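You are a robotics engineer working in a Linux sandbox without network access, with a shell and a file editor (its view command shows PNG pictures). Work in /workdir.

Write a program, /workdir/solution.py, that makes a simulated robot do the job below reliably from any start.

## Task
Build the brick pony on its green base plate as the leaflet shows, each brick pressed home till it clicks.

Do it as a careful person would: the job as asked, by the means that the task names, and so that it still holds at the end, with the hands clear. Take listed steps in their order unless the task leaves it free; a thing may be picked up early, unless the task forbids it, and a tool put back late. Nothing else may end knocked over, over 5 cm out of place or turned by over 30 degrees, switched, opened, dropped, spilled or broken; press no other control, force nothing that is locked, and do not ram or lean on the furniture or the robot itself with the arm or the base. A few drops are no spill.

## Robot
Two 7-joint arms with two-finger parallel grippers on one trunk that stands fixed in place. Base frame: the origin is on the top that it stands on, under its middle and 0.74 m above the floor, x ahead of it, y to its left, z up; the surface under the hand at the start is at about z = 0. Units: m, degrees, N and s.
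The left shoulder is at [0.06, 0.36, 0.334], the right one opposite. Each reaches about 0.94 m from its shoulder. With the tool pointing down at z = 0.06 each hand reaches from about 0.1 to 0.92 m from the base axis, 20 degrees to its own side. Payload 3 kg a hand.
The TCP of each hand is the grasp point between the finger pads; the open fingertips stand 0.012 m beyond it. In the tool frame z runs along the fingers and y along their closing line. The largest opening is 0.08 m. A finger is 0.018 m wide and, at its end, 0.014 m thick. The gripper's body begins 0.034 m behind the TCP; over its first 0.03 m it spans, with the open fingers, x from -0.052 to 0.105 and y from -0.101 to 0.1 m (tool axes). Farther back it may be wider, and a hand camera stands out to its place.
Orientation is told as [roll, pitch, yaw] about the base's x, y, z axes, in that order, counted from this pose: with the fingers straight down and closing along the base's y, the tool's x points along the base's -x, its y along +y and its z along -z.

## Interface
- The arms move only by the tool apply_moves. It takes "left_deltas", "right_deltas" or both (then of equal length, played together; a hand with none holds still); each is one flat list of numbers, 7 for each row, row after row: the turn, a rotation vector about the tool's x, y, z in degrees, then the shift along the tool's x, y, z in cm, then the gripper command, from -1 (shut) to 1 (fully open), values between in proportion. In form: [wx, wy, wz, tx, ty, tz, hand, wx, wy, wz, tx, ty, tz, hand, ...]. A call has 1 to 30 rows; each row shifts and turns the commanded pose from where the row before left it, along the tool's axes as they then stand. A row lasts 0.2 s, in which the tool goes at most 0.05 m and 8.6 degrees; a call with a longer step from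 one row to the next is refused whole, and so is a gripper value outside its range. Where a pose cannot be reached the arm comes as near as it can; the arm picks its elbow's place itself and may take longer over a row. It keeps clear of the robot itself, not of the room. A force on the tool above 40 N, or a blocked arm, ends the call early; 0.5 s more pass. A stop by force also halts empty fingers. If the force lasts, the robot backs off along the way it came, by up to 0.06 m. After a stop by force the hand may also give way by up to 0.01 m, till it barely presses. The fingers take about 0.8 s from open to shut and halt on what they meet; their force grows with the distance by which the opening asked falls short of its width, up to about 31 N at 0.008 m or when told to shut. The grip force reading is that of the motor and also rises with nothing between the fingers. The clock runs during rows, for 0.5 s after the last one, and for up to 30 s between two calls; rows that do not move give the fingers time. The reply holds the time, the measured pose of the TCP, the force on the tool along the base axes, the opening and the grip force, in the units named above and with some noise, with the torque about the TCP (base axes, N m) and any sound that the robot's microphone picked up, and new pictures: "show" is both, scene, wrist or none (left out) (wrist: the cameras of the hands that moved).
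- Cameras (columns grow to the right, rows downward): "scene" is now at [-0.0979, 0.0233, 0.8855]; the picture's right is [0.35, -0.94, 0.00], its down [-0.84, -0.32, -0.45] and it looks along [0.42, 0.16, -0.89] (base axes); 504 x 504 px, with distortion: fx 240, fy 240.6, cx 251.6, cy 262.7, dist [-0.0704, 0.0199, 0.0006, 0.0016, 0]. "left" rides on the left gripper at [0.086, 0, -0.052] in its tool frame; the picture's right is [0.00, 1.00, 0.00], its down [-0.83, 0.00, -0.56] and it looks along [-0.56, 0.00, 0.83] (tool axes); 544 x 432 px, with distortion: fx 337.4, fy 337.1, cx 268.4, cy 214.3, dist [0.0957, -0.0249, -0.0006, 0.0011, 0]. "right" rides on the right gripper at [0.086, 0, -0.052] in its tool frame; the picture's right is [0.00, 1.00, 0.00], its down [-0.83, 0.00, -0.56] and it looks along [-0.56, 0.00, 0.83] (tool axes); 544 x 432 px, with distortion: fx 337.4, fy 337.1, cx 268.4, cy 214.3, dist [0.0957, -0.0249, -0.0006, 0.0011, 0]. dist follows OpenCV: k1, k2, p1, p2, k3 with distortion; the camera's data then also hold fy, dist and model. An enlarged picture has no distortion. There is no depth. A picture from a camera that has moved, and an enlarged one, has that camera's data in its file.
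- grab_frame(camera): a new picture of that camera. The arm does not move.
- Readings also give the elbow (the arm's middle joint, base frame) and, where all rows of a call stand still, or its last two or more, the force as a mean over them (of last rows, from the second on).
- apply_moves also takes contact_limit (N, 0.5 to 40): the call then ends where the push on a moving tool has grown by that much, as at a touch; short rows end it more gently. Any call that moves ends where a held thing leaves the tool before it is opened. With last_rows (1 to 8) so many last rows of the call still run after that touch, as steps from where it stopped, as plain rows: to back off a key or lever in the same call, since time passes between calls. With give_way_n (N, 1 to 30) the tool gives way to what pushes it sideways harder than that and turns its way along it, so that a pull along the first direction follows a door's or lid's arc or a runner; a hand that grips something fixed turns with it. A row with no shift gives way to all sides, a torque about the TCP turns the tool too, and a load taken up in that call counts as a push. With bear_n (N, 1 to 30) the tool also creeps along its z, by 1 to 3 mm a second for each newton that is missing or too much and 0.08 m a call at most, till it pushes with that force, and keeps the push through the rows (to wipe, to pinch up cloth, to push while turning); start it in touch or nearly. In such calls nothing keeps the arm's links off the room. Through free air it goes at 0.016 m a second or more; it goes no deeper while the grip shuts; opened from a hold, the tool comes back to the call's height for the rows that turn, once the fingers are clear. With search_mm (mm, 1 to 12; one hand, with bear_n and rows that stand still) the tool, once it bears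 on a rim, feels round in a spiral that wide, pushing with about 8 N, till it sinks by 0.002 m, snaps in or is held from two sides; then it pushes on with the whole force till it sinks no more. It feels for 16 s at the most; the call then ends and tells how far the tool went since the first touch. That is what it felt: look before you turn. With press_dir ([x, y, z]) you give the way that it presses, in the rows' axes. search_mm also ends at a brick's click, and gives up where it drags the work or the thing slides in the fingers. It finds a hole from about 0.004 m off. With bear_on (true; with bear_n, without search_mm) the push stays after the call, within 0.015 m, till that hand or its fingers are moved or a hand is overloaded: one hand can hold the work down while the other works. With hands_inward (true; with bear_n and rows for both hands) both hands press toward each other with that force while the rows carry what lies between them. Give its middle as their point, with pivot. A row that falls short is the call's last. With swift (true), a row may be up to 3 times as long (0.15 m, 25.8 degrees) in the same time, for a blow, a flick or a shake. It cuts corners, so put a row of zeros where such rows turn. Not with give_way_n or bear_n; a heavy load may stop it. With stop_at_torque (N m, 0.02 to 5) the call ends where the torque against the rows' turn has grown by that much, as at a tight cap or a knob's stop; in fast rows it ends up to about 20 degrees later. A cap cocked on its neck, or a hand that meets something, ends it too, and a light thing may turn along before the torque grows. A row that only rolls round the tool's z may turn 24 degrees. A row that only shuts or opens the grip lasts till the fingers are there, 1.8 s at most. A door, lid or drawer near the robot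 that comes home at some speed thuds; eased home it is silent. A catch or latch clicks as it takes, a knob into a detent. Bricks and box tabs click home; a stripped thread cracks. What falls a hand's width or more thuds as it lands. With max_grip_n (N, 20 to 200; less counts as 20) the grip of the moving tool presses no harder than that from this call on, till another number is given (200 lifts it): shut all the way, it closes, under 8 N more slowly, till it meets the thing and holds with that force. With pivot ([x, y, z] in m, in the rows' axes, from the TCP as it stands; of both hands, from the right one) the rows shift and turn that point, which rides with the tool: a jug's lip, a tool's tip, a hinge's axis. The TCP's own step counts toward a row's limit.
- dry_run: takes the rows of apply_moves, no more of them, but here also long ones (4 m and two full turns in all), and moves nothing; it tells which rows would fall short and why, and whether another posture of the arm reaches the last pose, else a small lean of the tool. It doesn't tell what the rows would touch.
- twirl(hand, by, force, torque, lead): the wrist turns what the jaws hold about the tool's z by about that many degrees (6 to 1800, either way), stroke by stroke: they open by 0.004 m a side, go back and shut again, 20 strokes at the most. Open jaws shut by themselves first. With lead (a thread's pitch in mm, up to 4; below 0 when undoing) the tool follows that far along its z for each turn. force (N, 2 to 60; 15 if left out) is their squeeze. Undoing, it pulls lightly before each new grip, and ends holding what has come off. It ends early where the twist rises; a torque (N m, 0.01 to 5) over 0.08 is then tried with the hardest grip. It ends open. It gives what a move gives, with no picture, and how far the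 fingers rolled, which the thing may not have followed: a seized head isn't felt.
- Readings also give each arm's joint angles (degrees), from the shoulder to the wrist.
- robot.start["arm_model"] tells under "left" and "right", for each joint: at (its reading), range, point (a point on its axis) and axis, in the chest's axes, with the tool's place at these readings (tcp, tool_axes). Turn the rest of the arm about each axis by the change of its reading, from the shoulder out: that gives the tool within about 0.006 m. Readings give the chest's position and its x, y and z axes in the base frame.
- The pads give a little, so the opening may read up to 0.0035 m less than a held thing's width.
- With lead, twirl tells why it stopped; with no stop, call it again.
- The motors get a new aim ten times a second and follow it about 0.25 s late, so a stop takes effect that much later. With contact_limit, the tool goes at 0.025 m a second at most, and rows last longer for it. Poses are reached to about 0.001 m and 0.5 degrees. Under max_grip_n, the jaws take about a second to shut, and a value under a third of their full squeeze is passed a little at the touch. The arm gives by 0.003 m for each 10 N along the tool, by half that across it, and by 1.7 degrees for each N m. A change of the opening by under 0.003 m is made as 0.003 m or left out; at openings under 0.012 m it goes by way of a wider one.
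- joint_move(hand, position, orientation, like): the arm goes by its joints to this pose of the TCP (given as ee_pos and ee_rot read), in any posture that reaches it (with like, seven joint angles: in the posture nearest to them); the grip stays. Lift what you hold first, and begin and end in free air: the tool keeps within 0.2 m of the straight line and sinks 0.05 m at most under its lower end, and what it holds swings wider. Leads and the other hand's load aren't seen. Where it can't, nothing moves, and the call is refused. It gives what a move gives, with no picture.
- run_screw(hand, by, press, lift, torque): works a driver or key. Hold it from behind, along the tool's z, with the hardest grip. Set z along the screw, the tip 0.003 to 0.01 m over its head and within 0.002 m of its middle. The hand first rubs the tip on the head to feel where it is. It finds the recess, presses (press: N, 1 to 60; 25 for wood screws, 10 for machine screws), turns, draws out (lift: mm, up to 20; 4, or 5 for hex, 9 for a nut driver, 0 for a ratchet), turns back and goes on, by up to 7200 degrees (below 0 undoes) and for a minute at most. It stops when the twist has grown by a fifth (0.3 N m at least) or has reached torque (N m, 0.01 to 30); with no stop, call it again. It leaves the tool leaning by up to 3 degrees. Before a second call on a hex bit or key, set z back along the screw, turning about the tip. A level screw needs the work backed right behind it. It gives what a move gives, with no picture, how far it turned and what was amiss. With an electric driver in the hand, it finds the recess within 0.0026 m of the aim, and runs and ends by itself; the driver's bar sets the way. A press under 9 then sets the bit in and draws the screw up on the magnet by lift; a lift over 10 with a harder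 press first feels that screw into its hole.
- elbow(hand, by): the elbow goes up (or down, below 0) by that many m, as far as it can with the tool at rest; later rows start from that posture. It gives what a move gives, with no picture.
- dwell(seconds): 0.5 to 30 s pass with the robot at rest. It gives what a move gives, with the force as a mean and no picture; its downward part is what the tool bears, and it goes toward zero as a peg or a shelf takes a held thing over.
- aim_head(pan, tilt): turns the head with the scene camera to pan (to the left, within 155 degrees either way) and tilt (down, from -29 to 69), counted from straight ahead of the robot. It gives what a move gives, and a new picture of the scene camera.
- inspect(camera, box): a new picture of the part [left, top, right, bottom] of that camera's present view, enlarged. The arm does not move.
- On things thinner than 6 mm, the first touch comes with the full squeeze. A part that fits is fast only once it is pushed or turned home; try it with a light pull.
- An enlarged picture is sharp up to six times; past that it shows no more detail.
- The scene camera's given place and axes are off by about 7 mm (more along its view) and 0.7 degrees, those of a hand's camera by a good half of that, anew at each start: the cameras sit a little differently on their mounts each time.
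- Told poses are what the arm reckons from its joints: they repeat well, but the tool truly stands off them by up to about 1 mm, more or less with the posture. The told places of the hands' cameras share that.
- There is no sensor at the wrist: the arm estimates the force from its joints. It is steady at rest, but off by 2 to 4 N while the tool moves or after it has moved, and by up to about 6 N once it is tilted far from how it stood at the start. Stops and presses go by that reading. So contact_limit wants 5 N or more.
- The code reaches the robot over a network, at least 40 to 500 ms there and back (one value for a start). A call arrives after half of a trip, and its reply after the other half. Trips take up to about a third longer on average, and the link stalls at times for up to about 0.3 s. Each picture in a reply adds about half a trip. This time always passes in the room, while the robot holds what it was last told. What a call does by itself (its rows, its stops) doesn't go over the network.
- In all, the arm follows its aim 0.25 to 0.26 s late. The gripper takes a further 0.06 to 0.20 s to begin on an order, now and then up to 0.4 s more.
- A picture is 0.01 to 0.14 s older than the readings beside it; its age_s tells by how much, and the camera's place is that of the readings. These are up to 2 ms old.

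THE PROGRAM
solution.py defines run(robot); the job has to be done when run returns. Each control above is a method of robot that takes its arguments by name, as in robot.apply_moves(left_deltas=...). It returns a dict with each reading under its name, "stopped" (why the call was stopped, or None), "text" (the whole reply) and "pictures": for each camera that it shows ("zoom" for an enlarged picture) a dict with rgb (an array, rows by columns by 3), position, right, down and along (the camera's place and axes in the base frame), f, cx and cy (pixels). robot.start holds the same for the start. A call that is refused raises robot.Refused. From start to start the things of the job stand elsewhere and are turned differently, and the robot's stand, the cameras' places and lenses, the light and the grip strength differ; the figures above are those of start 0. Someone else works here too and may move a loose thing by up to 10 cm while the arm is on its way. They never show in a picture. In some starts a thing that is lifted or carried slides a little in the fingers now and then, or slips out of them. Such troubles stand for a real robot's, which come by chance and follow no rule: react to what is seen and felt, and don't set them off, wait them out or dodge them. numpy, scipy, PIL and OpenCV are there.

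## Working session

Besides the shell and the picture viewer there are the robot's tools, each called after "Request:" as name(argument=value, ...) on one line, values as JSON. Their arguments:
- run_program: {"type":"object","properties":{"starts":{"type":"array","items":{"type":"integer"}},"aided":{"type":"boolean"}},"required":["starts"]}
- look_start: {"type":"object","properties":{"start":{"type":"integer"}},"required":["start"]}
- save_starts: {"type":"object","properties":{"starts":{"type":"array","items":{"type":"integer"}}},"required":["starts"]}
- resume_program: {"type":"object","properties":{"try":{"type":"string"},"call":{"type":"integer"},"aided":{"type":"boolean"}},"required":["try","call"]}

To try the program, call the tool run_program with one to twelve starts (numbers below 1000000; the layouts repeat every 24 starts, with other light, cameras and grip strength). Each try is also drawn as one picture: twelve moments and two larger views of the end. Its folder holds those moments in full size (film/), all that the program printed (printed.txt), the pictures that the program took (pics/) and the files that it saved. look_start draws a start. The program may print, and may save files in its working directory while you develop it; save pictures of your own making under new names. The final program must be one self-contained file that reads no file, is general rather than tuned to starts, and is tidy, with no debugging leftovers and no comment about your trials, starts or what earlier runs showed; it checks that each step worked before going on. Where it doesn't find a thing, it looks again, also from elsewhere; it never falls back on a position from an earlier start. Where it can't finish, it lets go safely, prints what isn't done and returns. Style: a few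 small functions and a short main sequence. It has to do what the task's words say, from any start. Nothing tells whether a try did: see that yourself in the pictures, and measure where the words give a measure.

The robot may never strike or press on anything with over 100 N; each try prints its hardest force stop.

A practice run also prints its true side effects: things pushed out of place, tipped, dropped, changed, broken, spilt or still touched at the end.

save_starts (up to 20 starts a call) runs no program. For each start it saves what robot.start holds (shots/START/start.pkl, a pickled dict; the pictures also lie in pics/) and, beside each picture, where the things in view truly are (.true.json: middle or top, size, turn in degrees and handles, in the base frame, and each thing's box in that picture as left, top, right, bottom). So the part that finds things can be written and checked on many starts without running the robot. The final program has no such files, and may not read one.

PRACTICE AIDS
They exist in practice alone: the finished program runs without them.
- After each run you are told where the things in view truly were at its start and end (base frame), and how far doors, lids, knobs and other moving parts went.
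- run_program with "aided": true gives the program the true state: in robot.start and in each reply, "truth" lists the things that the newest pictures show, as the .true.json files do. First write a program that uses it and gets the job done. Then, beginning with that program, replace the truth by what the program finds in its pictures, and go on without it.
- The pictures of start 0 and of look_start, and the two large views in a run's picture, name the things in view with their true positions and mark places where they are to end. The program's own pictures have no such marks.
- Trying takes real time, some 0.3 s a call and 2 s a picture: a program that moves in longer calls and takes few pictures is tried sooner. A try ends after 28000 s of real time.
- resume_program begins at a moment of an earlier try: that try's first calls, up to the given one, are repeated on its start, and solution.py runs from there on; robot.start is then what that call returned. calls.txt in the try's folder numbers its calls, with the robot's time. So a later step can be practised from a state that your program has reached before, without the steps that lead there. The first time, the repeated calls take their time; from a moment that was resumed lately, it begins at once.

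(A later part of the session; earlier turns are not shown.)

```bash
cd /workdir && cat p_task.py
```

```text
# ---------------------------------------------------------------- taking and setting down

# Hold is the pose of the hand from the piece; held is the pose of the piece in the hand, once the jaws have squared it.
Take = namedtuple("Take", "cost arm piece pose hold held joints opening")
# How far a hand may lean, and how far it then grips towards a piece's end.
GRIPS = [(0, 0), (15, 0), (28, 0), (38, 0), (-28, 0), (-28, -0.5), *itertools.product((46, 51, 56), (0, 0.5, 1))]


def grip_height(shape):
    return 0.018 if SHAPES[shape].height == BRICK else 0.0126


def lowest(lean):
    """How far a leaning hand reaches below its grasp point."""
    return -apply(pose(pitch=lean), [(-0.009, 0, -0.012), (0.009, 0, -0.012), (0.053, 0, 0.045), (-0.11, 0, 0.054)])[:, 2].min()


def holds(step):
    """The poses of the hand, from the piece, in which its fingers find room where the piece goes."""
    yaws = {"peg": (90, 270), "round": range(0, 360, 30)}.get(step.shape, (0, 180))
    return np.array([pose((step.hold, 0, grip_height(step.shape)), yaw) for yaw in yaws])


def width(shape, hold):
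    return np.ptp(apply(inv(hold), MODELS[shape].points)[:, 1])


def penalty(bench, arm, hand):
    """The cost of a pose of the hand that has led to trouble before, or that has the wrist behind the robot's post."""
    behind = 30 * max(0, -backed(hand, 0.2)[0, 3]) + 10 * (backed(hand, 0.2)[0, 3] < 0 > arm.sign * hand[1, 3])
    return behind + 10 * sum(other is arm and abs(hand - tried).max() < 0.03 for other, tried in bench.failed)


def direct_takes(bench, step, piece, things):
    """The ways to take a piece so that the same grip can press it into its place."""
    takes, opening = [], width(step.shape, holds(step)[0]) + 0.012
    for arm in bench.arms if piece.rest == 0 else ():
        puts = bench.plate @ step.slot @ holds(step)
        put, put_joints = bench.reach(arm, puts, back=(0.035, 0))
        ways = [(T, i) for T in alike(piece) for i in np.flatnonzero(put > 0)]
        if ways:
            hands = np.array([T @ holds(step)[i] for T, i in ways])
            for (T, i), hand, slack, joints in zip(ways, hands, *bench.reach(arm, hands, things, opening)):
                if slack > 0.003 and not penalty(bench, arm, hand):
                    cost = norm(joints - put_joints[i]) + 0.5 * norm(joints - arm.joints) + 2 * arm.parked
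                    cost += penalty(bench, arm, puts[i]) - 400 * min(slack, put[i], 0.01)
                    takes.append(Take(cost, arm, piece, T, holds(step)[i], inv(holds(step)[i]), joints, opening))
    return takes


def uprightness(shape, T):
    """1 for a piece that stands. The longest one cannot be gripped by its ends, and gets off its side only by way of an end."""
    return round(T[2, 2] - 0.6 * abs(T[2, 1]) * (shape == "2x6"), 1)


def release(piece):
    """The pose of the hand in which to let go of a held piece over the origin: one that has tumbled is tipped towards upright."""
    rest = RESTS[piece.shape][piece.rest].pose
    up = (rest @ inv(piece.pose))[2]
    now, turn = np.degrees(np.arctan2(-up[0], up[2])), 78 if abs(uprightness(piece.shape, rest)) < 0.5 else 90
    leans = [now] + [lean for lean in (now + turn, now - turn) if -35 < lean < 64]
    lean = max(leans, key=lambda lean: uprightness(piece.shape, pose(pitch=lean) @ piece.pose))
    points = apply(pose(pitch=lean) @ piece.pose, MODELS[piece.shape].points)
    return pose(np.r_[-points.mean(0)[:2], max(lowest(lean), -points[:, 2].min())], 0, lean)


def loose_holds(piece):
    """The ways to grip a piece at all (leaning, askew or by its end), each as cost, hold and held."""
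    shape, (rest, model, _) = SHAPES[piece.shape], RESTS[piece.shape][piece.rest]
    top, slope = model.points[:, 2].max(), shape.form == "slope" and piece.rest == 0
    for (lean, end), yaw in itertools.product(GRIPS, range(0, 360, 15)):
        period = 180 if slope or (shape.form == "round" and piece.rest > 1) else 90
        askew = 0 if shape.form == "round" and piece.rest < 2 else (yaw + period / 2) % period - period / 2
        height = max(lowest(lean) + 0.0006, top - 0.012 if piece.rest else grip_height(piece.shape))
        if abs(askew) <= 30 and (height < 0.016 or top > 0.012):
            along = end * (0.015 if np.ptp(apply(pose(yaw=askew - yaw), model.points)[:, 0]) > 0.028 else 0.004)
            hold, square = (inv(rest) @ pose((-0.004 * slope, 0, height), turn) @ pose((along, 0, 0), 0, lean) for turn in (yaw, yaw - askew))
            left = release(replace(piece, pose=inv(square))) @ inv(square)
            if room(placed(hold[None], HAND), [solid(piece.shape, np.eye(4))])[0] > 0.001:
                fall = apply(left, MODELS[piece.shape].points)[:, 2].min()
                yield abs(lean) / 15 + abs(askew) / 10 + abs(end) + 200 * fall - 12 * uprightness(piece.shape, left), hold, inv(square)


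def loose_takes(bench, piece, things):
    takes, ways = [], defaultdict(list)
    for cost, hold, held in loose_holds(piece):
        ways[round(width(piece.shape, hold) + 0.014, 2)].append((cost, hold, held))
    for (opening, some), arm in itertools.product(ways.items(), bench.arms):
        hands = np.array([piece.pose @ hold for _, hold, _ in some])
        for (cost, hold, held), hand, slack, joints in zip(some, hands, *bench.reach(arm, hands, things, opening)):
            if slack > 0 and opening <= 0.08:
                cost += penalty(bench, arm, hand) - 400 * min(slack, 0.01)
                takes.append(Take(cost, arm, piece, piece.pose, hold, held, joints, opening))
    return takes


def best(takes):
    return min(takes, key=lambda take: take.cost)


def colour_of(view, piece):
    """The colour of a piece, among those that its shape comes in. Glare can make any of them look white."""
    seen = colour_map(view)[outline(view, piece.shape, piece.pose) & ~blind_parts(view)]
    shares = {colour: np.mean(seen == colour) / (4 if colour == "white" else 1) for colour in KINDS if piece.shape in KINDS[colour]}
    log("colours", {k: round(float(v), 2) for k, v in shares.items()})
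    return max(shares, key=lambda colour: shares[colour] + 0.03 * (colour == piece.colour))


def approach(bench, take):
    log("pick", take.piece.colour, take.piece.shape, take.piece.rest, take.arm.side, mm(take.pose @ take.hold), "hold", mm(take.hold))
    bench.failed.append((take.arm, take.pose @ take.hold))
    take.arm.opening = take.opening
    bench.travel(take.arm, backed(take.pose @ take.hold), take.joints)


def seize(bench, take):
    """Come down on a piece, the last bit gently, then grip it and lift it."""
    arm, hand = take.arm, take.piece.pose @ take.hold
    arm.move(*(backed(hand, distance) for distance in (0.03, 0.004, 0.002, 0)), contact_limit=12)
    arm.grip(0)
    log("grip", arm.gap, mm(inv(hand) @ arm.pose), arm.force)
    bench.loose = [other for other in bench.loose if other is not take.piece]
    if not 0.003 < arm.gap < take.opening - 0.005:
        raise Trouble(f"the fingers missed the {take.piece.colour} piece")
    arm.load = replace(take.piece, pose=pose((inv(arm.pose) @ hand)[:3, 3] * [1, 0, 1]) @ take.held)
    bench.failed.pop()
    arm.move(backed(arm.pose), stride=0.02)


def pick(bench, take):
    approach(bench, take)
    piece, view = take.piece, take.arm.look()
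    if not sight_piece(view, piece, take.pose, 0.48 if piece.rest else 0.58):
        bench.loose.remove(piece)
        raise Trouble(f"the {piece.colour} piece is not where it was")
    colour, piece.colour = piece.colour, colour_of(view, piece)
    if colour != piece.colour or not take.arm.can_follow([piece.pose @ take.hold]):
        raise Trouble(f"the {piece.colour} piece has to be taken another way")
    seize(bench, take)


def free_spots(bench, things):
    """Places on the table, the roomiest first."""
    spots = np.array([(x, y, 0.01) for x in np.arange(0.18, 0.47, 0.02) for y in np.arange(-0.34, 0.35, 0.02)])
    free = room(np.c_[spots, np.zeros(len(spots))][:, None], things + bench.upright + FIXTURES)
    order = np.argsort(0.1 * norm(spots - [0.33, 0, 0], axis=1) - np.minimum(free, 0.07))
    return spots[order[free[order] > 0.035]] * [1, 1, 0]


def parking_for(bench, arm, piece, things):
    """Where the hand can put down a held piece, if possible so that it can go straight to its place from there."""
    step = next(step for step in STEPS[len(bench.done):] + STEPS if kind(step) == kind(piece))
    spots = free_spots(bench, things)
    for some, margin in ((spots[:120:2], 0.006), (spots, 0.002)):
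        hands = np.array([pose(spot, arm.bearing(spot) + turn) for spot in some for turn in (0, 35, -35, 70, -70)]) @ release(piece)
        slack, joints = bench.reach(arm, hands, things, width(piece.shape, inv(piece.pose)) + 0.016)
        good = [i for i in np.flatnonzero(slack > margin) if not penalty(bench, arm, hands[i])
                and room(corners(piece.shape, hands[i] @ piece.pose)[None], things)[0] > 0.012 + margin]
        if good:
            i = next((i for i in good[:60] if direct_takes(bench, step, replace(piece, pose=hands[i] @ piece.pose), things)), good[0])
            return hands[i], joints[i]
    raise Trouble("there is no room to set a piece down")


def set_down(bench, arm, avoid=()):
    piece = arm.load
    hand, joints = parking_for(bench, arm, piece, bench.things(steps=STEPS) + list(avoid))
    log("set down", mm(hand), "piece", mm(hand @ piece.pose))
    bench.failed.append((arm, hand))
    bench.travel(arm, backed(hand), joints)
    arm.send(arm.rows([backed(hand, distance) for distance in np.linspace(0.012, 0, 7)]) + [STILL], contact_limit=12)
    short = norm((arm.pose - hand)[:3, 3])
    if short > 0.025:
        raise Trouble("the piece did not come down on the table")
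    bench.failed.pop()
    arm.load = None
    arm.grip(arm.gap + 0.012)
    arm.move(backed(arm.pose), stride=0.02)
    if piece.score and not piece.rest and short < 0.004:
        return bench.loose.append(replace(piece, pose=level(hand @ piece.pose)))
    find_strays(bench, hand[:3, 3])
    if kind(piece) in missing(bench):
        raise Trouble(f"the {piece.colour} piece is not where it was set down")


def relay(bench, pieces, avoid=()):
    """Bring one of these pieces to a free spot from where it can be taken properly, or first a neighbour in the way."""
    near = sorted(bench.loose, key=lambda other: norm((other.pose - pieces[0].pose)[:3, 3]))
    for group in (pieces, near[1:2], near[2:3]):
        takes = [take for piece in group for take in loose_takes(bench, piece, bench.things(piece))]
        if takes:
            take = best(takes)
            pick(bench, take)
            return set_down(bench, take.arm, avoid)
    raise Trouble(f"the {pieces[0].colour} piece is out of reach")


def stray_takes(bench, colour, shape, points):
    """The ways to grip a piece of which only the room that it takes up is known, with nothing else between the fingers."""
    things, middle = bench.things(), np.median(points[:, 2])
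    ways = [(lean, rise) for lean in (0, 15, -15, 28, -28, 46) for rise in np.arange(-0.002, 0.013, 0.002) if middle + rise > lowest(lean)]
    for yaw, arm in itertools.product(range(0, 360, 15), bench.arms if ways else ()):
        low, high = np.percentile(apply(pose(yaw=-yaw), points), (2, 98), 0)
        piece = Found(colour, shape, pose(yaw=yaw) @ pose(np.r_[(low + high)[:2] / 2, low[2]]), 0)
        grips = np.array([pose((0, 0, middle - low[2] + rise), 0, lean) for lean, rise in ways])
        for opening in high[1] - low[1] + np.array([0.02, 0.012]):
            slack, joints = bench.reach(arm, piece.pose @ grips, things, opening)
            slack = np.minimum(slack, room(placed(piece.pose @ grips, fingers(0)), things))
            for (lean, rise), hold, spare, posture in zip(ways, grips, slack, joints):
                if spare > 0 and opening <= 0.08:
                    cost = 600 * (high[1] - low[1] + rise) - 200 * (opening + min(spare, 0.004)) + abs(lean) / 15
                    yield Take(cost + penalty(bench, arm, piece.pose @ hold), arm, piece, piece.pose, hold, inv(hold), posture, opening)


def fish_out(bench, centre):
    """Find a missing piece that lies askew or on top of something near that point, and put it on the table."""
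    views = list(looks_round(bench, centre, 0.17 + bench.height())) if missing(bench) else []
    for colour, shape in missing(bench) if len(views) > 1 else ():
        points = stray_points(bench, views, colour, centre)
        takes = list(stray_takes(bench, colour, shape, points)) if len(points) > 50 else []
        log("fish", colour, shape, len(views), len(points), len(points) and np.percentile(points, (2, 98), 0).ravel() * 1000, len(takes))
        if takes:
            take = best(takes)
            approach(bench, take)
            take.arm.look()  #DBG
            seize(bench, take)
            take.arm.look()  #DBG
            return set_down(bench, take.arm)


# ---------------------------------------------------------------- making room

def workable(bench, plate):
    """For each arm and each step still to do, whether that arm can press the piece home with the plate there."""
    puts = [plate @ step.slot @ holds(step) for step in STEPS[len(bench.done):]]
    firsts = np.cumsum([0] + [len(each) for each in puts[:-1]])
    return np.array([np.maximum.reduceat(bench.reach(arm, np.concatenate(puts), back=(0.035, 0))[0], firsts) > 0.005
                     for arm in bench.arms])


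def pushes(bench, shift, things):
    """The ways in which a hand can press on the bare plate and slide it by that much, as (cost, arm, pose, posture)."""
    ways = list(itertools.product((0, 15, 28, 38, 46), range(0, 360, 20), (0, -0.03, 0.03)))
    hands = np.array([bench.plate @ pose((x, 0, FLAT + STUD_H + lowest(lean) + 0.002), yaw, lean) for lean, yaw, x in ways])
    for arm in bench.arms:
        slack, joints = bench.reach(arm, hands, things)
        for part in (0.2, 0.4, 0.6, 0.8, 1):
            good = slack > 0.003
            if good.any():
                there, posture = bench.reach(arm, pose(part * shift) @ hands[good], things)
                slack[good] = np.where(abs(posture - joints[good])[:, 6] < 2, np.minimum(slack[good], there), -1)
        for (lean, _, x), hand, posture, gap in zip(ways, hands, joints, slack):
            if gap > 0.003:
                yield lean / 15 + 30 * abs(x) + penalty(bench, arm, hand) - 200 * min(gap, 0.015), arm, hand, posture


def touch_down(arm, hand):
    """Go to that pose, then down, a millimetre at a time, till the fingers touch something."""
    arm.move(hand)
    at_rest = arm.force[2]
    for _ in range(12):
        if arm.force[2] < at_rest + 3.5:
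            arm.shift(np.array([0, 0, -0.001]))


def bear(arm, rows, force, **options):
    """Follow these rows while pushing straight down with that force."""
    return arm.send(rows, bear_n=force, press_dir=(-arm.pose[2, :3] * TO_TOOL).tolist(), **options)


def slide_plate(bench, arm, hand, joints, shift):
< truncated lines 274-280 >
...rm.pose, False
    log("bearing", mm(start), arm.force)
    bear(arm, arm.rows([pose(shift) @ start], 0.01), 10)
    log("slid", mm(arm.pose), arm.force)
    bench.plate = pose((arm.pose - start)[:3, 3] * [1, 1, 0]) @ bench.plate
    arm.shift(np.array([0, 0, 0.02]))
    find_plate(bench, hand[:3, 3], bench.arms)


def place_plate(bench):
    """If the plate lies where some piece cannot be pressed home, clear a lane and slide it out. True once it lies well."""
    if workable(bench, bench.plate).any(0).all():
        return True
    lanes = []
    for x, y in itertools.product(np.arange(0.2, 0.43, 0.03), np.arange(-0.24, 0.25, 0.03)):
        shift = np.r_[x, y, 0] - bench.plate[:3, 3]
        path = np.array([pose(part * shift) @ bench.plate for part in np.linspace(0, 1, 16)])
        gaps = room(placed(path, corners("base", np.eye(4))), FIXTURES + bench.upright)
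        if gaps.min() > min(0.01, gaps[0] - 0.002):
            lane = [solid("base", T) for T in path[1:]]
            blocking = [piece for piece in bench.loose if room(corners(piece.shape, piece.pose)[None], lane)[0] < 0.012]
            lanes.append((len(blocking) + 10 * norm(shift), shift, lane, blocking))
    for _, shift, lane, blocking in sorted(lanes, key=lambda each: each[0]):
        if workable(bench, pose(shift) @ bench.plate).all():
            ways = list(pushes(bench, shift, [solid(piece.shape, piece.pose) for piece in bench.loose if piece not in blocking]))
            if ways and blocking:
                log("lane", shift, [(p.colour, p.shape) for p in blocking])
                return relay(bench, blocking, lane)
            if ways:
                return slide_plate(bench, *min(ways, key=lambda way: way[0])[1:], shift)
    raise Trouble("the plate cannot be brought within reach")


def clear_round_plate(bench):
    """Move a piece that the growing pony would shut in. True once there is none."""
    for piece in bench.loose:
        before = max((i for i, step in enumerate(STEPS) if kind(step) == kind(piece)), default=0)
        if before and norm((piece.pose - bench.plate)[:3, 3]) < 0.2:
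            later = bench.things(piece, STEPS[:before])
            if not direct_takes(bench, STEPS[before], piece, later) and not loose_takes(bench, piece, later):
                if loose_takes(bench, piece, bench.things(piece)):
                    return relay(bench, [piece])
    return True


# ---------------------------------------------------------------- building

IN_HAND = np.array([1, 1, 1, 0.005, 0.005, 0.03])
SWUNG = np.array([1, 1, 1, 0.005, 0.1, 0.03])
ON_PONY = np.array([1, 1, 1e-4, 0.002, 0.002, 0.003])
# Where to aim, in turn, from the measured seat (hand axes). Blur makes a held piece look a little too near to the camera.
AIMS = 0.0003 * np.array([(1, 0, 0), (1, 0, 0), (3, 0, 0), (-1, 0, 0), (1, 2, 0), (1, -2, 0), (4, 0, 0), (-2, 0, 0)])
# A piece that stops higher than this over its seat rides on top of the studs.
RIDING = 0.00355


def sight_held(bench, arm, view):
    """Measure the held piece, which may have slid or swung in the fingers."""
    model, turns, pony = MODELS[arm.load.shape], (0,) if arm.load.shape == "peg" else range(-4, 5, 2), bench.things()[-3:]
    slid, swung = ([arm.pose @ pose((0, 0, -0.002 * down), 0, swing) @ arm.load.pose
                    for swing in swings for down in (0, 1, -1, 2, 3, 4)] for swings in ((0,), (5, -5, 12, -12)))
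    T, shown = track(view, model, slid, 0.003, turns, IN_HAND, pony)
    if shown < 0.66:
        slack = SWUNG if abs(arm.load.pose[0, 0]) > 0.7 else SWUNG[[0, 1, 2, 4, 3, 5]]
        other, better = track(view, model, swung, 0.004, turns, slack, pony)
        log("swung?", other is not None and mm(inv(arm.pose) @ other @ inv(arm.load.pose)), "%.2f %.2f" % (better, shown))
        T, shown = (other, better) if better > shown + 0.1 else (T, shown)
    log("held", T is not None and mm(inv(arm.pose) @ T @ inv(arm.load.pose)), "%.2f" % shown)
    if shown < (0.4 if arm.load.shape == "peg" else 0.5):
        raise Trouble("the piece has slid too far in the fingers")
    arm.load.pose = inv(arm.pose) @ T


def has_slid(bench, arm, view):
    T = arm.pose @ arm.load.pose
    return (support(view, visible(view, MODELS[arm.load.shape], T, bench.things()[-3:]), T) - 0.35).sum() < 0


def sight_seat(bench, arm, view, step, lifts=(0,)):
    """The pose that the held piece is to take, from the bricks round its place."""
    pony, held = bench.pony(), MODELS[arm.load.shape].solids @ inv(arm.pose @ arm.load.pose)
    plate, shown = track(view, pony, [raised(bench.plate, lift) for lift in lifts], 0.005, (-1, 0, 1), NEARLY_FLAT, held)
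    bench.plate_known = shown > 0.55
    if not bench.plate_known:
        log("plate", plate is not None and mm(inv(bench.plate) @ plate), "%.2f" % shown)
        raise Trouble("the pony is not where it was")
    near = moved(pony, inv(step.slot))
    seat, close = track(view, part_of(near, norm(near.points, axis=1) < 0.045), [plate @ step.slot], 0.003, (0,), ON_PONY, held)
    log("plate", mm(inv(bench.plate) @ plate), "%.2f" % shown, "near", seat is not None and mm(inv(plate @ step.slot) @ seat)[[0, 1, 5]], "%.2f" % close)
    bench.plate = level(plate)
    return seat if close > 0.5 else plate @ step.slot


def line_up(arm, goal):
    """Bring the held piece as near to a pose as the arm's finest steps allow."""
    for tries_left in (3, 2, 1, 0):
        piece = arm.pose @ arm.load.pose
        miss, turn = (goal - piece)[:3, 3], yaw_of(inv(piece) @ goal) * (arm.load.shape != "peg")
        if not tries_left or abs(miss).max() < 0.0006 and abs(turn) < 0.35:
            log("  miss", 3 - tries_left, miss * 1000, "%.2f" % turn, mm(inv(goal) @ piece)[3:5], arm.force)
            return
        arm.shift(miss.round(3), round(2 * turn) / 2)


def press(bench, arm, seat, limit, share=1):
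    """Set the held piece on its studs and push, easing off sideways, till it clicks. Gives how high it then stands.
    The push ends at the limit, or at that share of it while the piece rides on top of the studs."""
    line_up(arm, raised(seat, STUD_H + 0.002))
    push, at_rest = np.array([0, 0, -0.004]), arm.force
    for _ in range(16):
        stopped = arm.shift(push.round(3))["stopped"]
        height, force = (inv(seat) @ arm.pose @ arm.load.pose)[2, 3], arm.force - at_rest
        allowed = share * limit if height > RIDING else limit + 4 * (height < 0.0018)
        spare = min(allowed - force[2], 34 - arm.force[2])
        log("  push", mm(inv(seat) @ arm.pose @ arm.load.pose), force)
        if stopped or spare < 0 or height < -0.003 or bench.unclicked() < 0 and height < 0.0015:
            break
        askew = force[2] > 6 and norm(force[:2]) > 2.7
        push = 0.001 * np.r_[force[:2] / norm(force[:2]) if askew else (0, 0), -2 if spare > 8 else -1]
    return height


def ease(arm):
    """Take the push off, as far as the arm has given under it."""
    arm.shift(np.array([0, 0, max(0, arm.force[2] - 3) * 0.0003]))


def aside(step):
    """A small shift of a step's piece, away from the piece before it."""
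    towards = inv(step.slot) @ STEPS[STEPS.index(step) - 1].slot
    return pose(-0.002 * np.sign(towards[:3, 3].round(3)) * [1, 1, 0] * (abs(towards[2, 3]) < 0.001))


def lift_off(bench, arm, step, seat, height):
    """Raise a piece that has stopped at that height without a click. Gives a new view and the seat as it shows there,
    or no seat if the piece sticks to the pony."""
    ease(arm)
    if abs(height - STUD_H) < (0.0018 if step.shape == "peg" else 0.0012):
        sight = (arm.camera - arm.load.pose)[:3, 3]
        arm.load.pose = pose(sight * (STUD_H - height) / sight[2]) @ arm.load.pose
    arm.move(raised(seat, STUD_H + 0.003) @ inv(arm.load.pose))
    view = arm.look()
    try:
        seen = sight_seat(bench, arm, view, step, (0, 0.003, 0.006))
    except Trouble:
        if height > RIDING:
            raise
        return view, None
    rise = seen[2, 3] - seat[2, 3]
    return view, raised(seen, -rise) if rise < 0.002 else None


def seat_piece(bench, arm, step):
    """Try round the step's place, a little harder each time, till the held piece has clicked or sticks there."""
    view, clicks = arm.look(), bench.sounds["click"]
    seat = sight_seat(bench, arm, view, step)
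    for attempt, aim in enumerate(AIMS):
        if has_slid(bench, arm, view):
            sight_held(bench, arm, view)
        height = press(bench, arm, pose(arm.pose[:3, :3] @ aim) @ seat, step.force * 1.04 ** attempt, min(1, 0.45 + 0.15 * attempt))
        if height < 0.0015 and bench.sounds["click"] > clicks:
            return
        view, seen = lift_off(bench, arm, step, seat, height)
        if seen is None:
            return press(bench, arm, seat, step.force + 8)
        seat = seen
    raise Trouble("the piece did not click")


def mount(bench, arm, step):
    """Bring the held piece over its place, measure both, press it home and let go."""
    bench.failed.append((arm, bench.plate @ step.slot @ inv(arm.load.pose)))
    bench.travel(arm, raised(bench.plate @ step.slot @ aside(step), 0.032) @ inv(arm.load.pose))
    view = arm.look()
    sight_held(bench, arm, view)
    seat = sight_seat(bench, arm, view, step)
    arm.move(*(raised(seat @ aside(step), height) @ inv(arm.load.pose) for height in (0.028, STUD_H + 0.003)))
    seat_piece(bench, arm, step)
    bench.failed.pop()
    bench.done.append(step)
    arm.load = None
    ease(arm)
    log("seen", bench.unclicked(), arm.force)
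    arm.grip(arm.gap + 0.01)
    arm.move(raised(arm.pose, 0.04), stride=0.02)


def build(bench, step):
    """Fetch a step's piece and press it home, or bring it nearer if that needs another grip. True once it is on."""
    if step in bench.done:
        return True
    log("=== step", len(bench.done), step.colour, step.shape)
    pieces = [piece for piece in bench.loose if kind(piece) == kind(step)]
    if not pieces:
        raise Trouble(f"no {step.colour} {step.shape} is to be seen")
    note_leaflet(bench, scene_picture(bench), bench.leaflet)
    pieces = sorted(pieces, key=lambda piece: piece.score)[surplus(bench)[kind(step)]:]
    pieces = [piece for piece in pieces if piece.score > 0.4 * pieces[-1].score]
    takes = [take for piece in pieces for take in direct_takes(bench, step, piece, bench.things(piece))]
    if not takes:
        return relay(bench, pieces)
    take = best(takes)
    pick(bench, take)
    mount(bench, take.arm, step)
    return True


def press_again(bench, step):
    """Press with shut fingers on whatever stands over a step's piece, giving way sideways, till something clicks."""
    spots = step.slot @ holds(step)
    points = apply(inv(spots[0]), bench.pony().points)
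    top = points[(abs(points[:, :2]) < (0.009, 0.014)).all(1), 2].max() + 0.005
    hands = np.array([bench.plate @ spot @ pose((0, 0, top + lowest(lean)), 0, lean) for lean in (0, -12, 12) for spot in spots])
    roomy = room(placed(hands, HAND), bench.things()) > 0.012
    ways = [(i // len(spots) + 2 * arm.parked + penalty(bench, arm, hands[i]), arm, hands[i], joints) for arm in bench.arms
            for i, (slack, joints) in enumerate(zip(*bench.reach(arm, hands, bench.things(), 0, (0.03, 0)))) if slack > 0 and roomy[i]]
    log("again", step.colour, step.shape, mm(step.slot)[:3], len(ways), bench.unclicked())
    if ways:
        _, arm, hand, joints = min(ways, key=lambda way: way[0])
        arm.opening = 0
        bench.travel(arm, backed(hand, 0.03), joints)
        touch_down(arm, hand)
        for share in (0.5, 0.75, 1):
            stopped = bear(arm, [STILL] * 12, share * min(step.force, 26), give_way_n=1)["stopped"]
            log("borne", mm(inv(hand) @ arm.pose), arm.force, bench.unclicked())
            if stopped or bench.unclicked() <= bench.silent:
                break
        arm.shift(np.array([0, 0, 0.015]))
        arm.move(raised(hand, 0.035))


def mend(bench):
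    """If a joint has popped or not clicked, press on the pony till it does: on the nearer leg, the top pieces, the other leg."""
    top = [step for step in bench.done[::-1] if step.slot[2, 3] == bench.height()]
    legs = sorted(LEGS, key=lambda leg: norm((leg.slot - top[0].slot)[:2, 3])) if bench.height() > 2 * BRICK else []
    for step in legs[:1] + top + legs[1:]:
        if bench.unclicked() > bench.silent:
            press_again(bench, step)
    bench.silent = max(0, bench.unclicked())
    return True


def check_pony(bench):
    if bench.unclicked() > 0:
        print("Perhaps not done: a joint was pressed again but was not heard to click")
    if not any(note_plate(bench, view) for view in itertools.islice(close_looks(bench, bench.plate[:3, 3], 0.26), 2)):
        print("Not done: the pony does not look as the leaflet shows it")
    return True


def recover(bench):
    """Back off, put down what is still held, and find what has gone missing."""
    arm = min(bench.arms, key=lambda arm: arm.parked)
    near = arm.pose[:3, 3]
    arm.send([STILL] * 3)
    if not arm.load:
        arm.grip(arm.gap + 0.012)
    arm.send(arm.rows([backed(arm.pose, 0.04 * (near[2] < 0.22))], 0.02) + [STILL])
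    arm.look()  #DBG
    if arm.load and not bench.plate_known:
        find_plate(bench, near, [arm])
    if arm.load:
        set_down(bench, arm)
    if bench.plate is not None:
        find_strays(bench, near)
        find_plate(bench, near, bench.arms)
        fish_out(bench, bench.plate[:3, 3])
        find_pieces(bench, far_looks(bench, near, bench.arms))
        fish_out(bench, near * [1, 1, 0])


def persist(bench, job, *arguments):
    """Go on with a job till it is done, recovering from what goes wrong on the way."""
    trouble, troubles = None, 0
    for _ in range(20):
        try:
            if trouble:
                recover(bench)
            if job(bench, *arguments):
                return
            trouble = None
        except (Trouble, bench.robot.Refused) as error:
            log("TROUBLE", error)
            trouble, troubles = error, troubles + 1
            if troubles == 5: raise  #DBG
            if troubles == 8:
                raise
    raise Trouble("the pieces could not be brought into a good position")


def run(robot):
    bench = Bench(robot)
    BENCH.append(bench)  #DBG
    try:
        persist(bench, survey)
        persist(bench, place_plate)
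        persist(bench, clear_round_plate)
        for step in STEPS:
            persist(bench, build, step)
            persist(bench, mend)
        persist(bench, check_pony)
    except (Trouble, robot.Refused) as trouble:
        print(f"Not done: the last {len(STEPS) - len(bench.done)} pieces, because {trouble}")
    for arm in bench.arms:
        with contextlib.suppress(Trouble, robot.Refused):
            if arm.load:
                set_down(bench, arm)
            if not arm.parked:
                bench.park(arm)
    print("done", len(bench.done), bench.unclicked(), "." * 1200)  #DBG
```

```bash
cd /workdir && cat p_arm.py p_plan.py p_bench.py p_debug.py
```

```text
# ---------------------------------------------------------------- the arms
# A hand's frame is the one its readings tell: z runs up the fingers, y across them, and the camera rides at -x.

TO_TOOL = np.array([-1, 1, -1])
STILL = [0.0] * 6


class Trouble(Exception):
    """Something did not go as planned; the step is planned anew."""


def row(change):
    return [*np.degrees(change[3:]) * TO_TOOL, *change[:3] * 100 * TO_TOOL]


class Chain:
    """The kinematics of one arm, for many postures at once."""

    def __init__(self, start, side):
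        model = start["arm_model"][side]
        axes, chest = np.array(start["chest axes"]), np.array(start["chest position"])
        self.zero, self.limits = np.radians(model["at"]), np.radians(model["range"]).T
        self.points, self.axes = model["point"] @ axes + chest, model["axis"] @ axes
        self.hand = pose(model["tcp"] @ axes + chest)
        self.hand[:3, :3] = Rotation.from_matrix((model["tool_axes"] @ axes).T * TO_TOOL).as_matrix()

    def forward(self, joints):
        """The hand's poses, and a point on each joint's axis with that axis."""
        R, shift, points, axes = np.eye(3)[None], np.zeros((len(joints), 3)), [], []
        for point, axis, turn in zip(self.points, self.axes, (joints - self.zero).T[..., None, None]):
            points.append(R @ point + shift)
            cross = np.cross(np.eye(3), axis / norm(axis))
            R = R @ (np.eye(3) + np.sin(turn) * cross + (1 - np.cos(turn)) * (cross @ cross))
            axes.append(R @ axis)
            shift = points[-1] - R @ point
        hands = np.tile(np.eye(4), (len(joints), 1, 1))
        hands[:, :3, :3], hands[:, :3, 3] = R, shift
        return hands @ self.hand, np.stack(points, 1), np.stack(axes, 1)

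    def solve(self, goals, joints, rounds=20):
        """Postures near these that bring the hand to the goals, and by how much each misses."""
        for _ in range(rounds):
            hands, points, axes = self.forward(joints)
            turn = np.cross(hands[:, :3, :3], goals[..., :3, :3], axis=-2).sum(-1) / 2
            miss = np.c_[goals[..., :3, 3] - hands[:, :3, 3], 0.3 * turn]
            J = np.concatenate([np.cross(axes, hands[:, None, :3, 3] - points), 0.3 * axes], 2)
            step = (J @ np.linalg.solve(J.transpose(0, 2, 1) @ J + 1e-4 * np.eye(6), miss[..., None]))[..., 0]
            joints = np.clip(joints + step / np.maximum(1, abs(step).max(1, keepdims=True) / 0.4),
                             self.limits[0] + 0.08, self.limits[1] - 0.08)
        return joints, abs(hands - goals).max((1, 2))


class Arm:
    def __init__(self, robot, side, sounds):
        self.robot, self.side, self.sounds, self.chain = robot, side, sounds, Chain(robot.start, side)
        self.sign = 1 if side == "left" else -1
        self.read(robot.start)
        self.opening, self.load, self.parked, self.way_back = self.gap, None, False, []
        self.camera = inv(self.pose) @ camera_of(robot.start["pictures"][side])

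    def read(self, reply):
        told = {key[len(self.side) + 1:]: value for key, value in reply.items() if key.startswith(self.side)}
        self.pose, self.joints = pose(told["ee_pos"], *told["ee_rot"][::-1]), np.radians(told["joint angles"])
        self.gap, self.force = told["finger_gap"], np.array(told.get("mean force", told["force"]))
        self.t = reply["t"]  #DBG
        return self.listen(reply)

    def listen(self, reply):
        self.sounds.update(re.findall("click|pop", "".join(re.findall("heard:.*", reply["text"]))))
        if reply.get("stopped") or "heard" in reply["text"]: log("told", extra(reply))
        return reply

    def bearing(self, points):
        """The direction from the shoulder, in degrees."""
        x, y, _ = (points - self.chain.points[0]).T
        return np.degrees(np.arctan2(y, x))

    def natural(self, hands, swing=0):
        """Rough postures for these poses of the hand, with the elbow up or swung to a side."""
        bearing = self.bearing(hands[:, :3, 3] + 0.2 * hands[:, :3, 2])
        yaw = np.degrees(np.arctan2(-hands[:, 0, 1], hands[:, 1, 1]))
        joints = np.tile([swing, 25.0, -swing, 130, 0, 30, 0], (len(hands), 1))
        joints[:, 0] -= self.sign * bearing
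        joints[:, 6] = (self.sign * (yaw - bearing) + 225) % 360 - 225
        return np.radians(joints)

    def rows(self, way, stride=0.04):
        """The rows that lead from the present pose through these poses. Near the table the hand sinks slowly."""
        rows = []
        for start, goal in zip([self.pose] + list(way), way):
            change = twist(inv(start) @ goal)
            sink = (start[2, 3] - goal[2, 3]) * (goal[2, 3] < 0.24)
            count = int(np.ceil(max(1, norm(change[:3]) / stride, np.degrees(norm(change[3:])) / 8, sink / 0.009)))
            rows += [row(twist(inv(nudge(change * i / count)) @ nudge(change * (i + 1) / count))) for i in range(count)]
        return rows

    def deltas(self, rows):
        return {self.side + "_deltas": [float(value) for each in rows for value in [*each, min(self.opening / 0.04 - 1, 1)]]}

    def send(self, rows, **options):
        for first in range(0, len(rows), 30):
            reply = self.read(self.robot.apply_moves(**self.deltas(rows[first:first + 30]), **options))
            if self.load and (self.gap < 0.003 or "left the tool" in str(reply["stopped"])):
                self.load = None
                raise Trouble("the piece has slipped out of the fingers")
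            if reply["stopped"]:
                break
        return reply

    def can_follow(self, way):
        rows = [row(twist(inv(a) @ b)) for a, b in zip([self.pose] + list(way), way)]
        text = self.listen(self.robot.dry_run(**self.deltas(rows)))["text"]
        if "fall short" in text: log("dry", text[:250])
        return "fall short" not in text

    def move(self, *way, stride=0.04, **options):
        """Go through these poses and come to rest at the last."""
        for poses in (way, way[-1:], way[-1:]):
            stopped = self.send(self.rows(poses, stride) + [STILL], **options)["stopped"]
            miss = twist(inv(self.pose) @ way[-1])
            if norm(miss[:3]) < 0.003 and norm(miss[3:]) < 0.02:
                return
            log("short", mm(inv(self.pose) @ way[-1]), self.force, np.degrees(self.joints).round())
            if stopped:
                break
        raise Trouble(f"the {self.side} hand did not get to its place: {stopped}")

    def shift(self, offset, turn=0.0):
        """Shift the hand's aim along the base axes, sinking a millimetre a row, and turn it about the upright."""
        change, count = np.r_[offset @ self.pose[:3, :3], np.radians(turn) * self.pose[2, :3]], max(1, round(-1000 * offset[2]))
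        return self.send([row(change / count)] * count + [STILL])

    def raise_elbow(self, joints):
        """Bring an elbow that has drifted to a side back up to where that posture has it."""
        wanted, actual = self.chain.forward(np.array([joints, self.joints]))[1][:, 3, 2]
        if wanted - actual > 0.008:
            before = np.degrees(self.joints), self.pose, self.t  #DBG
            self.read(self.robot.elbow(hand=self.side, by=wanted - actual))
            log("elbow", "%.3f" % (wanted - actual), before[0][:3], np.degrees(self.joints)[:3], np.degrees(joints)[:3], mm(inv(before[1]) @ self.pose)[:3], "%.1f" % (self.t - before[2]))

    def grip(self, opening):
        self.opening = opening
        if self.send([STILL])["stopped"]:
            self.send([STILL])

    def look(self):
        picture, = self.listen(self.robot.grab_frame(camera=self.side))["pictures"].values()
        parts = [prism(np.array([0, sign * (self.gap / 2 + y), z]), 0.0105, half, height) @ inv(self.pose)
                 for sign in (-1, 1) for y, z, half, height in ((0.0075, -0.013, 0.0075, 0.022), (0.018, 0.005, 0.012, 0.035))]
        keep(picture, self)  #DBG
        return View(picture, self.pose @ self.camera, parts)


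# ---------------------------------------------------------------- the leaflet's steps

@dataclass(eq=False)
class Step:
    colour: str
    shape: str
    slot: np.ndarray
    force: float
    hold: float


def step(colour, shape, column, row, level, studs=4, hold=0.0, turn=0):
    """Column and row are those of the piece's middle; hold shifts the grip along it, over the studs that take it."""
    return Step(colour, shape, pose(((column - 4.5) * PITCH, (row - 2.5) * PITCH, FLAT + level * BRICK), turn), 4 + 3.4 * studs, hold)


STEPS = [step("red", "round", 0.5, 4.5, 0), step("orange", "round", 8.5, 0.5, 0),
         step("brown", "2x2", 2.5, 2.5, 0), step("brown", "2x2", 6.5, 2.5, 0),
         step("white", "2x2", 2.5, 2.5, 1), step("white", "2x2", 6.5, 2.5, 1),
         step("white", "2x6", 4.5, 2.5, 2, studs=8),
         step("white", "2x3", 2, 2.5, 3, hold=0.007), step("blue", "2x2", 4.5, 2.5, 3), step("white", "2x2", 6.5, 2.5, 3),
         step("pink", "slope", 0.5, 2.5, 4, studs=2, hold=-0.006, turn=180), step("yellow", "tile", 4.5, 2.5, 4),
         step("white", "2x2", 6.5, 2.5, 4),
         step("white", "2x3", 7, 2.5, 5, hold=-0.007),
         step("white", "1x2", 7, 2.5, 6, studs=2), step("pink", "slope", 5.5, 2.5, 6, studs=2, hold=-0.006, turn=180),
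         step("white", "slope", 8.5, 2.5, 6, studs=2, hold=-0.006),
         step("pink", "plate", 6.5, 2.5, 7),
         step("white", "peg", 7, 2, 7 + 1 / 3, studs=1), step("white", "peg", 7, 3, 7 + 1 / 3, studs=1)]
# Where a push on the pony goes down through a leg, clear of the ears.
LEGS = [step("brown", "2x2", column, 2.5, 0, studs=6) for column in (2.5, 5.7)]


# ---------------------------------------------------------------- reach and clearance

def post(x, y, radius, height):
    return prism(np.array([x, y, 0]), radius, radius, height, True)


# Balls (x, y, z, radius) that cover the hand: its body, the camera, the box across from it and the flange.
HAND = np.array([(0, y, z, 0.021) for y in np.linspace(-0.083, 0.083, 7) for z in (0.054, 0.088)]
                + [(x, y, 0.038, 0.004) for x in (-0.014, 0.014) for y in np.linspace(-0.095, 0.095, 11)]
                + [(-0.096, 0, 0.066, 0.019), (-0.06, 0, 0.083, 0.012), (0.036, 0, 0.062, 0.021)]
                + [(0.05, y, z, 0.002) for y in (-0.016, 0, 0.016) for z in (0.046, 0.078)]
                + [(0, 0, z, 0.047) for z in (0.14, 0.18, 0.22)] + [(0, y, 0.135, 0.028) for y in (-0.065, 0.075)])
FIXTURES = [post(0, 0, 0.05, 0.05), post(0, 0, 0.042, 0.13), post(0, 0, 0.022, 1.0)] + [
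    solid for y in (-0.36, 0.36) for solid in (post(0.06, y, 0.06, 0.39), post(0.06, y, 0.072, 0.05),
                                               prism(np.array([-0.02, y, 0]), 0.075, 0.075, 0.1),
                                               prism(np.array([-0.015, y, 0]), 0.08, 0.095, 0.02))]
WALL = prism(np.array([1.0, 0, 0]), 0.28, 2, 2)
TABLE = prism(np.array([0, 0, -1.0]), 2, 2, 1)
# The room that the robot's controller keeps free round its own columns.
COLUMNS = [post(0.06, y, 0.1, 0.39) for y in (-0.36, 0.36)] + [post(0, 0, 0.024, 1.0)]


def fingers(opening):
    outline = [(0, -0.011), (0.007, -0.011), (0.013, -0.011), (0, 0), (0.014, 0), (0.016, 0.012), (0.025, 0.025)]
    return np.array([(x, sign * (opening / 2 + y), z, 0.001) for x in (-0.008, 0, 0.008) for sign in (-1, 1) for y, z in outline])


def placed(hands, balls):
    centres = balls[:, :3] @ hands[:, :3, :3].transpose(0, 2, 1) + hands[:, None, :3, 3]
    return np.dstack([centres, np.tile(balls[:, 3], (len(hands), 1))])


def room(balls, solids):
    """For each set of balls, the least gap to any of the solids."""
    gaps = np.ones(balls.shape[:2])
    for planes in solids:
        gaps = np.minimum(gaps, (balls[..., :3] @ planes[:, :3].T + planes[:, 3]).max(2) - balls[..., 3])
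    return gaps.min(1)


def apart(balls, others):
    gaps = norm(balls[:, :, None, :3] - others[:, None, :, :3], axis=3) - balls[:, :, None, 3] - others[:, None, :, 3]
    return gaps.min((1, 2))


def arm_balls(chain, joints):
    """Balls that cover the arm, from the shoulder (the first three) to the hand."""
    hands, points, axes = chain.forward(joints)
    shoulder, elbow, wrist = points[:, 1], points[:, 3], points[:, 5]
    centres = [shoulder + t * axes[:, 1] for t in (-0.065, 0, 0.065)] + [elbow + t * axes[:, 3] for t in (-0.055, 0.055)]
    centres += [shoulder + t * (points[:, 2] - shoulder) for t in (0.35, 0.7)]
    centres += [wrist + t * axes[:, 4] * np.sign(((elbow - wrist) * axes[:, 4]).sum(1))[:, None] for t in (0.3, 0.22, 0.14, 0.07)]
    centres += [wrist, wrist + 0.065 * axes[:, 5], wrist - 0.065 * axes[:, 5]]
    links = np.dstack([np.stack(centres, 1), np.full((len(joints), len(centres)), 0.055)])
    return np.concatenate([links, placed(hands, HAND)], 1)


def solid(shape, T):
    """A piece with its studs as one solid."""
    form, nx, ny, height = SHAPES[shape]
    return prism(np.zeros(3), nx * PITCH / 2, ny * PITCH / 2, height + STUD_H * (form != "tile"), form == "round") @ inv(T)


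def corners(shape, T):
    """Points on a piece's outline and its middle, as balls."""
    points = apply(T, np.r_[MODELS[shape].points[::4], [[0, 0, SHAPES[shape].height / 2]]])
    return np.c_[points, np.zeros(len(points))]


# ---------------------------------------------------------------- the bench and the ways across it

Route = namedtuple("Route", "lack clear height detour postures")


def backed(hands, distance=0.05):
    return hands @ pose((0, 0, distance))


def raised(hands, height):
    return pose((0, 0, height)) @ hands


class Bench:
    """What is known of the work: the leaflet, the plate, the steps done and the loose pieces."""

    def __init__(self, robot):
        self.robot, self.sounds, self.silent = robot, Counter(), 0
        self.arms = [Arm(robot, side, self.sounds) for side in ("left", "right")]
        self.leaflet, self.scene_error = None, np.eye(4)
        self.plate, self.plate_known = None, False
        self.done, self.loose, self.upset, self.failed, self.at_rest = [], [], set(), [], {}
        self.dice = np.random.default_rng(0)
        for arm in self.arms:
            parked = self.parking(arm)[None]
            self.at_rest[arm.sign] = arm_balls(arm.chain, arm.chain.solve(parked, arm.natural(parked))[0])

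    @property
    def upright(self):
        """The wall, the leaflet and another that may stand to the left of the pieces; at first, all the room that they may take up."""
        if self.leaflet is None:
            return [WALL, prism(np.array([0.65, 0, 0]), 0.2, 0.9, 0.25)]
        beside = max([0.39] + [piece.pose[1, 3] for piece in self.loose]) + 0.27
        return [WALL] + [LEAFLET.solids[0] @ inv(T) for T in (self.leaflet, pose((0.53, beside, 0)))]

    def unclicked(self):
        """How many joints of the steps done have not been heard to click, or have popped since."""
        return len(self.done) + self.sounds["pop"] - self.sounds["click"]

    def height(self):
        return self.done[-1].slot[2, 3] if self.done else 0

    def pony(self):
        return joined([MODELS["base"]] + [moved(MODELS[step.shape], step.slot) for step in self.done])

    def parts(self, but=None, steps=None):
        """The shapes and poses of the loose pieces, the plate and the steps done, or those given."""
        parts = [(piece.shape, piece.pose) for piece in self.loose if piece is not but]
        if self.plate is not None:
            parts += [("base", self.plate)] + [(step.shape, self.plate @ step.slot) for step in steps or self.done]
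        return parts

    def things(self, but=None, steps=None):
        return [solid(*part) for part in self.parts(but, steps)]

    def parking(self, arm):
        return pose((0.15, arm.sign * 0.7, 0.38), arm.sign * 75)

    def clearances(self, arm, joints, things, opening, load=np.zeros((0, 4))):
        """For each posture, with the other arm parked: the room to spare from the things around, and from the robot itself."""
        balls = arm_balls(arm.chain, joints)
        outer = np.concatenate([balls[:, 7:], placed(arm.chain.forward(joints)[0], np.r_[fingers(opening), load])], 1)
        around = [room(outer, FIXTURES) - 0.004, room(outer, self.upright) - 0.012, room(outer[:, 4:], things) - 0.002,
                  np.sign(room(balls, [TABLE]) - 0.001)]
        itself = [room(balls[:, 7:], COLUMNS), apart(balls[:, 11:], balls[:, :3]) - 0.025, apart(balls, self.at_rest[-arm.sign]) - 0.05,
                  0.3 * abs(joints[:, None] - arm.chain.limits).min((1, 2)) - 0.018]
        return np.array([np.min(around, 0), np.min(itself, 0) / 3])

    def reach(self, arm, hands, things=(), opening=0.04, back=(0.05, 0.02, 0)):
        """For each pose of the hand: the least slack on the way in to it, and the posture where that way begins."""
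        best, postures = np.full(len(hands), -1.0), arm.natural(hands)
        for swing in (0, 35, -35):
            todo = np.flatnonzero(best < 0)
            if not len(todo):
                break
            seed = arm.natural(hands[todo], swing)
            joints, slack, way = seed, np.ones(len(todo)), []
            for distance in back:
                joints, miss = arm.chain.solve(backed(hands[todo], distance), joints, 8 if way else 20)
                easy = (miss < 0.001) & (abs(joints - seed)[:, [2, 4, 6]] < 1.1).all(1) & (joints[:, 3] > 0.75)
                slack[~easy] = -1
                alive = slack >= 0
                if alive.any():
                    slack[alive] = np.minimum(slack[alive], self.clearances(arm, joints[alive], things, opening).min(0))
                way.append(joints)
            best[todo], postures[todo] = slack * (0.5 if swing else 1), way[0]
        return best, postures

    def route(self, arm, joints, height, detour):
        """Postures that rise to that height, swing over and come down to the given one. The detour shifts the swing's ends and middle."""
        level = np.linspace(arm.joints, joints, int(np.clip(abs(joints - arm.joints).max() / 0.12, 5, 20)))
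        hands = arm.chain.forward(level)[0]
        hands[:, 2, 3] = np.maximum(hands[:, 2, 3], height)
        hands[:, 0, 3] -= np.maximum(0, backed(hands, 0.25)[:, 0, 3] - 0.58)
        hands[:, :3, 3] += np.transpose([np.interp(np.linspace(0, 2, len(hands)), (0, 1, 2), shifts) for shifts in detour.T])
        level = arm.chain.solve(hands, level)[0]
        return np.r_[np.linspace(arm.joints, level[0], 5)[:-1], level, np.linspace(level[-1], joints, 5)[1:]]

    def rate(self, arm, joints, height, detour, caution):
        """A route, rated by how much it lacks of the room that it should keep; near its ends it needs no more than they have."""
        route = self.route(arm, joints, height, detour)
        fine = np.insert(route, range(1, len(route)), (route[1:] + route[:-1]) / 2, 0)
        load = corners(arm.load.shape, arm.load.pose) if arm.load else np.zeros((0, 4))
        spare = self.clearances(arm, fine, self.things() + [TABLE], arm.gap, load)
        at = arm.chain.forward(fine)[0][:, :3, 3]
        wanted = np.minimum(*(spare[:, [end]] + [[0.2], [0.03]] * norm(at - at[end], axis=1) for end in (0, -1)))
        lack = np.minimum(wanted, [[0.025], [caution]]) - spare
        risk = (np.minimum(wanted, 0) - spare)[0].max()
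        return Route((np.maximum(lack * [[1], [3]] - 0.002, 0) ** 2).sum() + max(risk - 0.002, 0), risk < 0.002, height, detour, route)

    def travel(self, arm, goal, joints=None):
        """Take the hand to a pose, over whatever is in the way."""
        for other in self.arms:
            if other is not arm and not other.parked:
                self.park(other)
        self.fly(arm, goal, joints)

    def park(self, arm):
        self.fly(arm, self.parking(arm))
        arm.parked = True

    def find_route(self, arm, joints, caution):
        """The lowest route that is clear, or else a detour, found by trial and error."""
        routes = []
        for height in np.arange(0.07 if self.plate_known else 0.23, 0.36, 0.04):
            routes.append(self.rate(arm, joints, height, np.zeros((3, 3)), caution))
            if routes[-1].lack < 1e-5:
                break
        route = min(routes, key=lambda route: route.lack)
        for _ in range(100):
            if route.clear and route.lack < 1e-4:
                break
            change = self.dice.normal(0, 0.06, (3, 3)) * (self.dice.random((3, 1)) < 0.6) * self.dice.random()
            route = min(route, self.rate(arm, joints, route.height, route.detour + change, caution), key=lambda route: route.lack)
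        if _: log("fly", arm.side, mm(arm.chain.forward(joints[None])[0][0]), "trials", _, "lack %.4f" % route.lack ** 0.5, route.clear, "h %.2f" % route.height, route.detour.ravel())
        return route

    def fly(self, arm, goal, joints=None):
        """Go to a pose. Where no way leads there, try again from halfway back along the way that the arm came."""
        if joints is None:
            joints = arm.chain.solve(goal[None], arm.natural(goal[None]))[0][0]
        for caution in (0.008, 0.013, 0.018):
            route = self.find_route(arm, joints, caution)
            way = list(arm.chain.forward(route.postures[1:-1])[0]) + [goal]
            if route.clear and arm.can_follow(way):
                arm.parked, arm.way_back = False, []
                arm.move(*way)
                arm.raise_elbow(joints)
                if abs(arm.joints - joints).max() > 1.2: log("posture", arm.side, np.degrees(arm.joints), np.degrees(joints))
                arm.way_back = way[:len(way) // 2 - 1:-1]
                return
            if arm.way_back and not arm.parked and norm((arm.way_back[0] - arm.pose)[:3, 3]) < 0.03:
                log("fly", "back")
                arm.move(*arm.way_back)
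        raise Trouble(f"the {arm.side} arm finds no clear way")


import pickle, time
np.set_printoptions(suppress=True, linewidth=170, precision=2)
KEPT, BENCH = [], []
def mm(T): return np.r_[T[:3, 3] * 1000, Rotation.from_matrix(T[:3, :3]).as_euler('xyz', degrees=True)]
def log(*a): print("[%d %.0f]" % (len(KEPT), max(a.t for a in BENCH[0].arms) if BENCH else 0), *a, flush=True)
def keep(picture, arm=None):
    b = BENCH[0] if BENCH else None
    KEPT.append(1)
    d = dict(picture=picture)
    if arm: d.update(side=arm.side, pose=arm.pose, gap=arm.gap, camera=arm.camera, load=arm.load and (arm.load.shape, arm.load.pose))
    if b: d.update(plate=b.plate, done=[STEPS.index(s) for s in b.done], loose=[(p.colour, p.shape, p.pose, p.score) for p in b.loose], leaflet=b.leaflet)
    pickle.dump(d, open("k%03d.pkl" % len(KEPT), "wb"))
def extra(r): return [l for l in r['text'].split('\n') if not l.startswith(('t:', 'left_', 'right_', 'chest', 'head', 'left joints', 'right joints', 'stops so'))]
```

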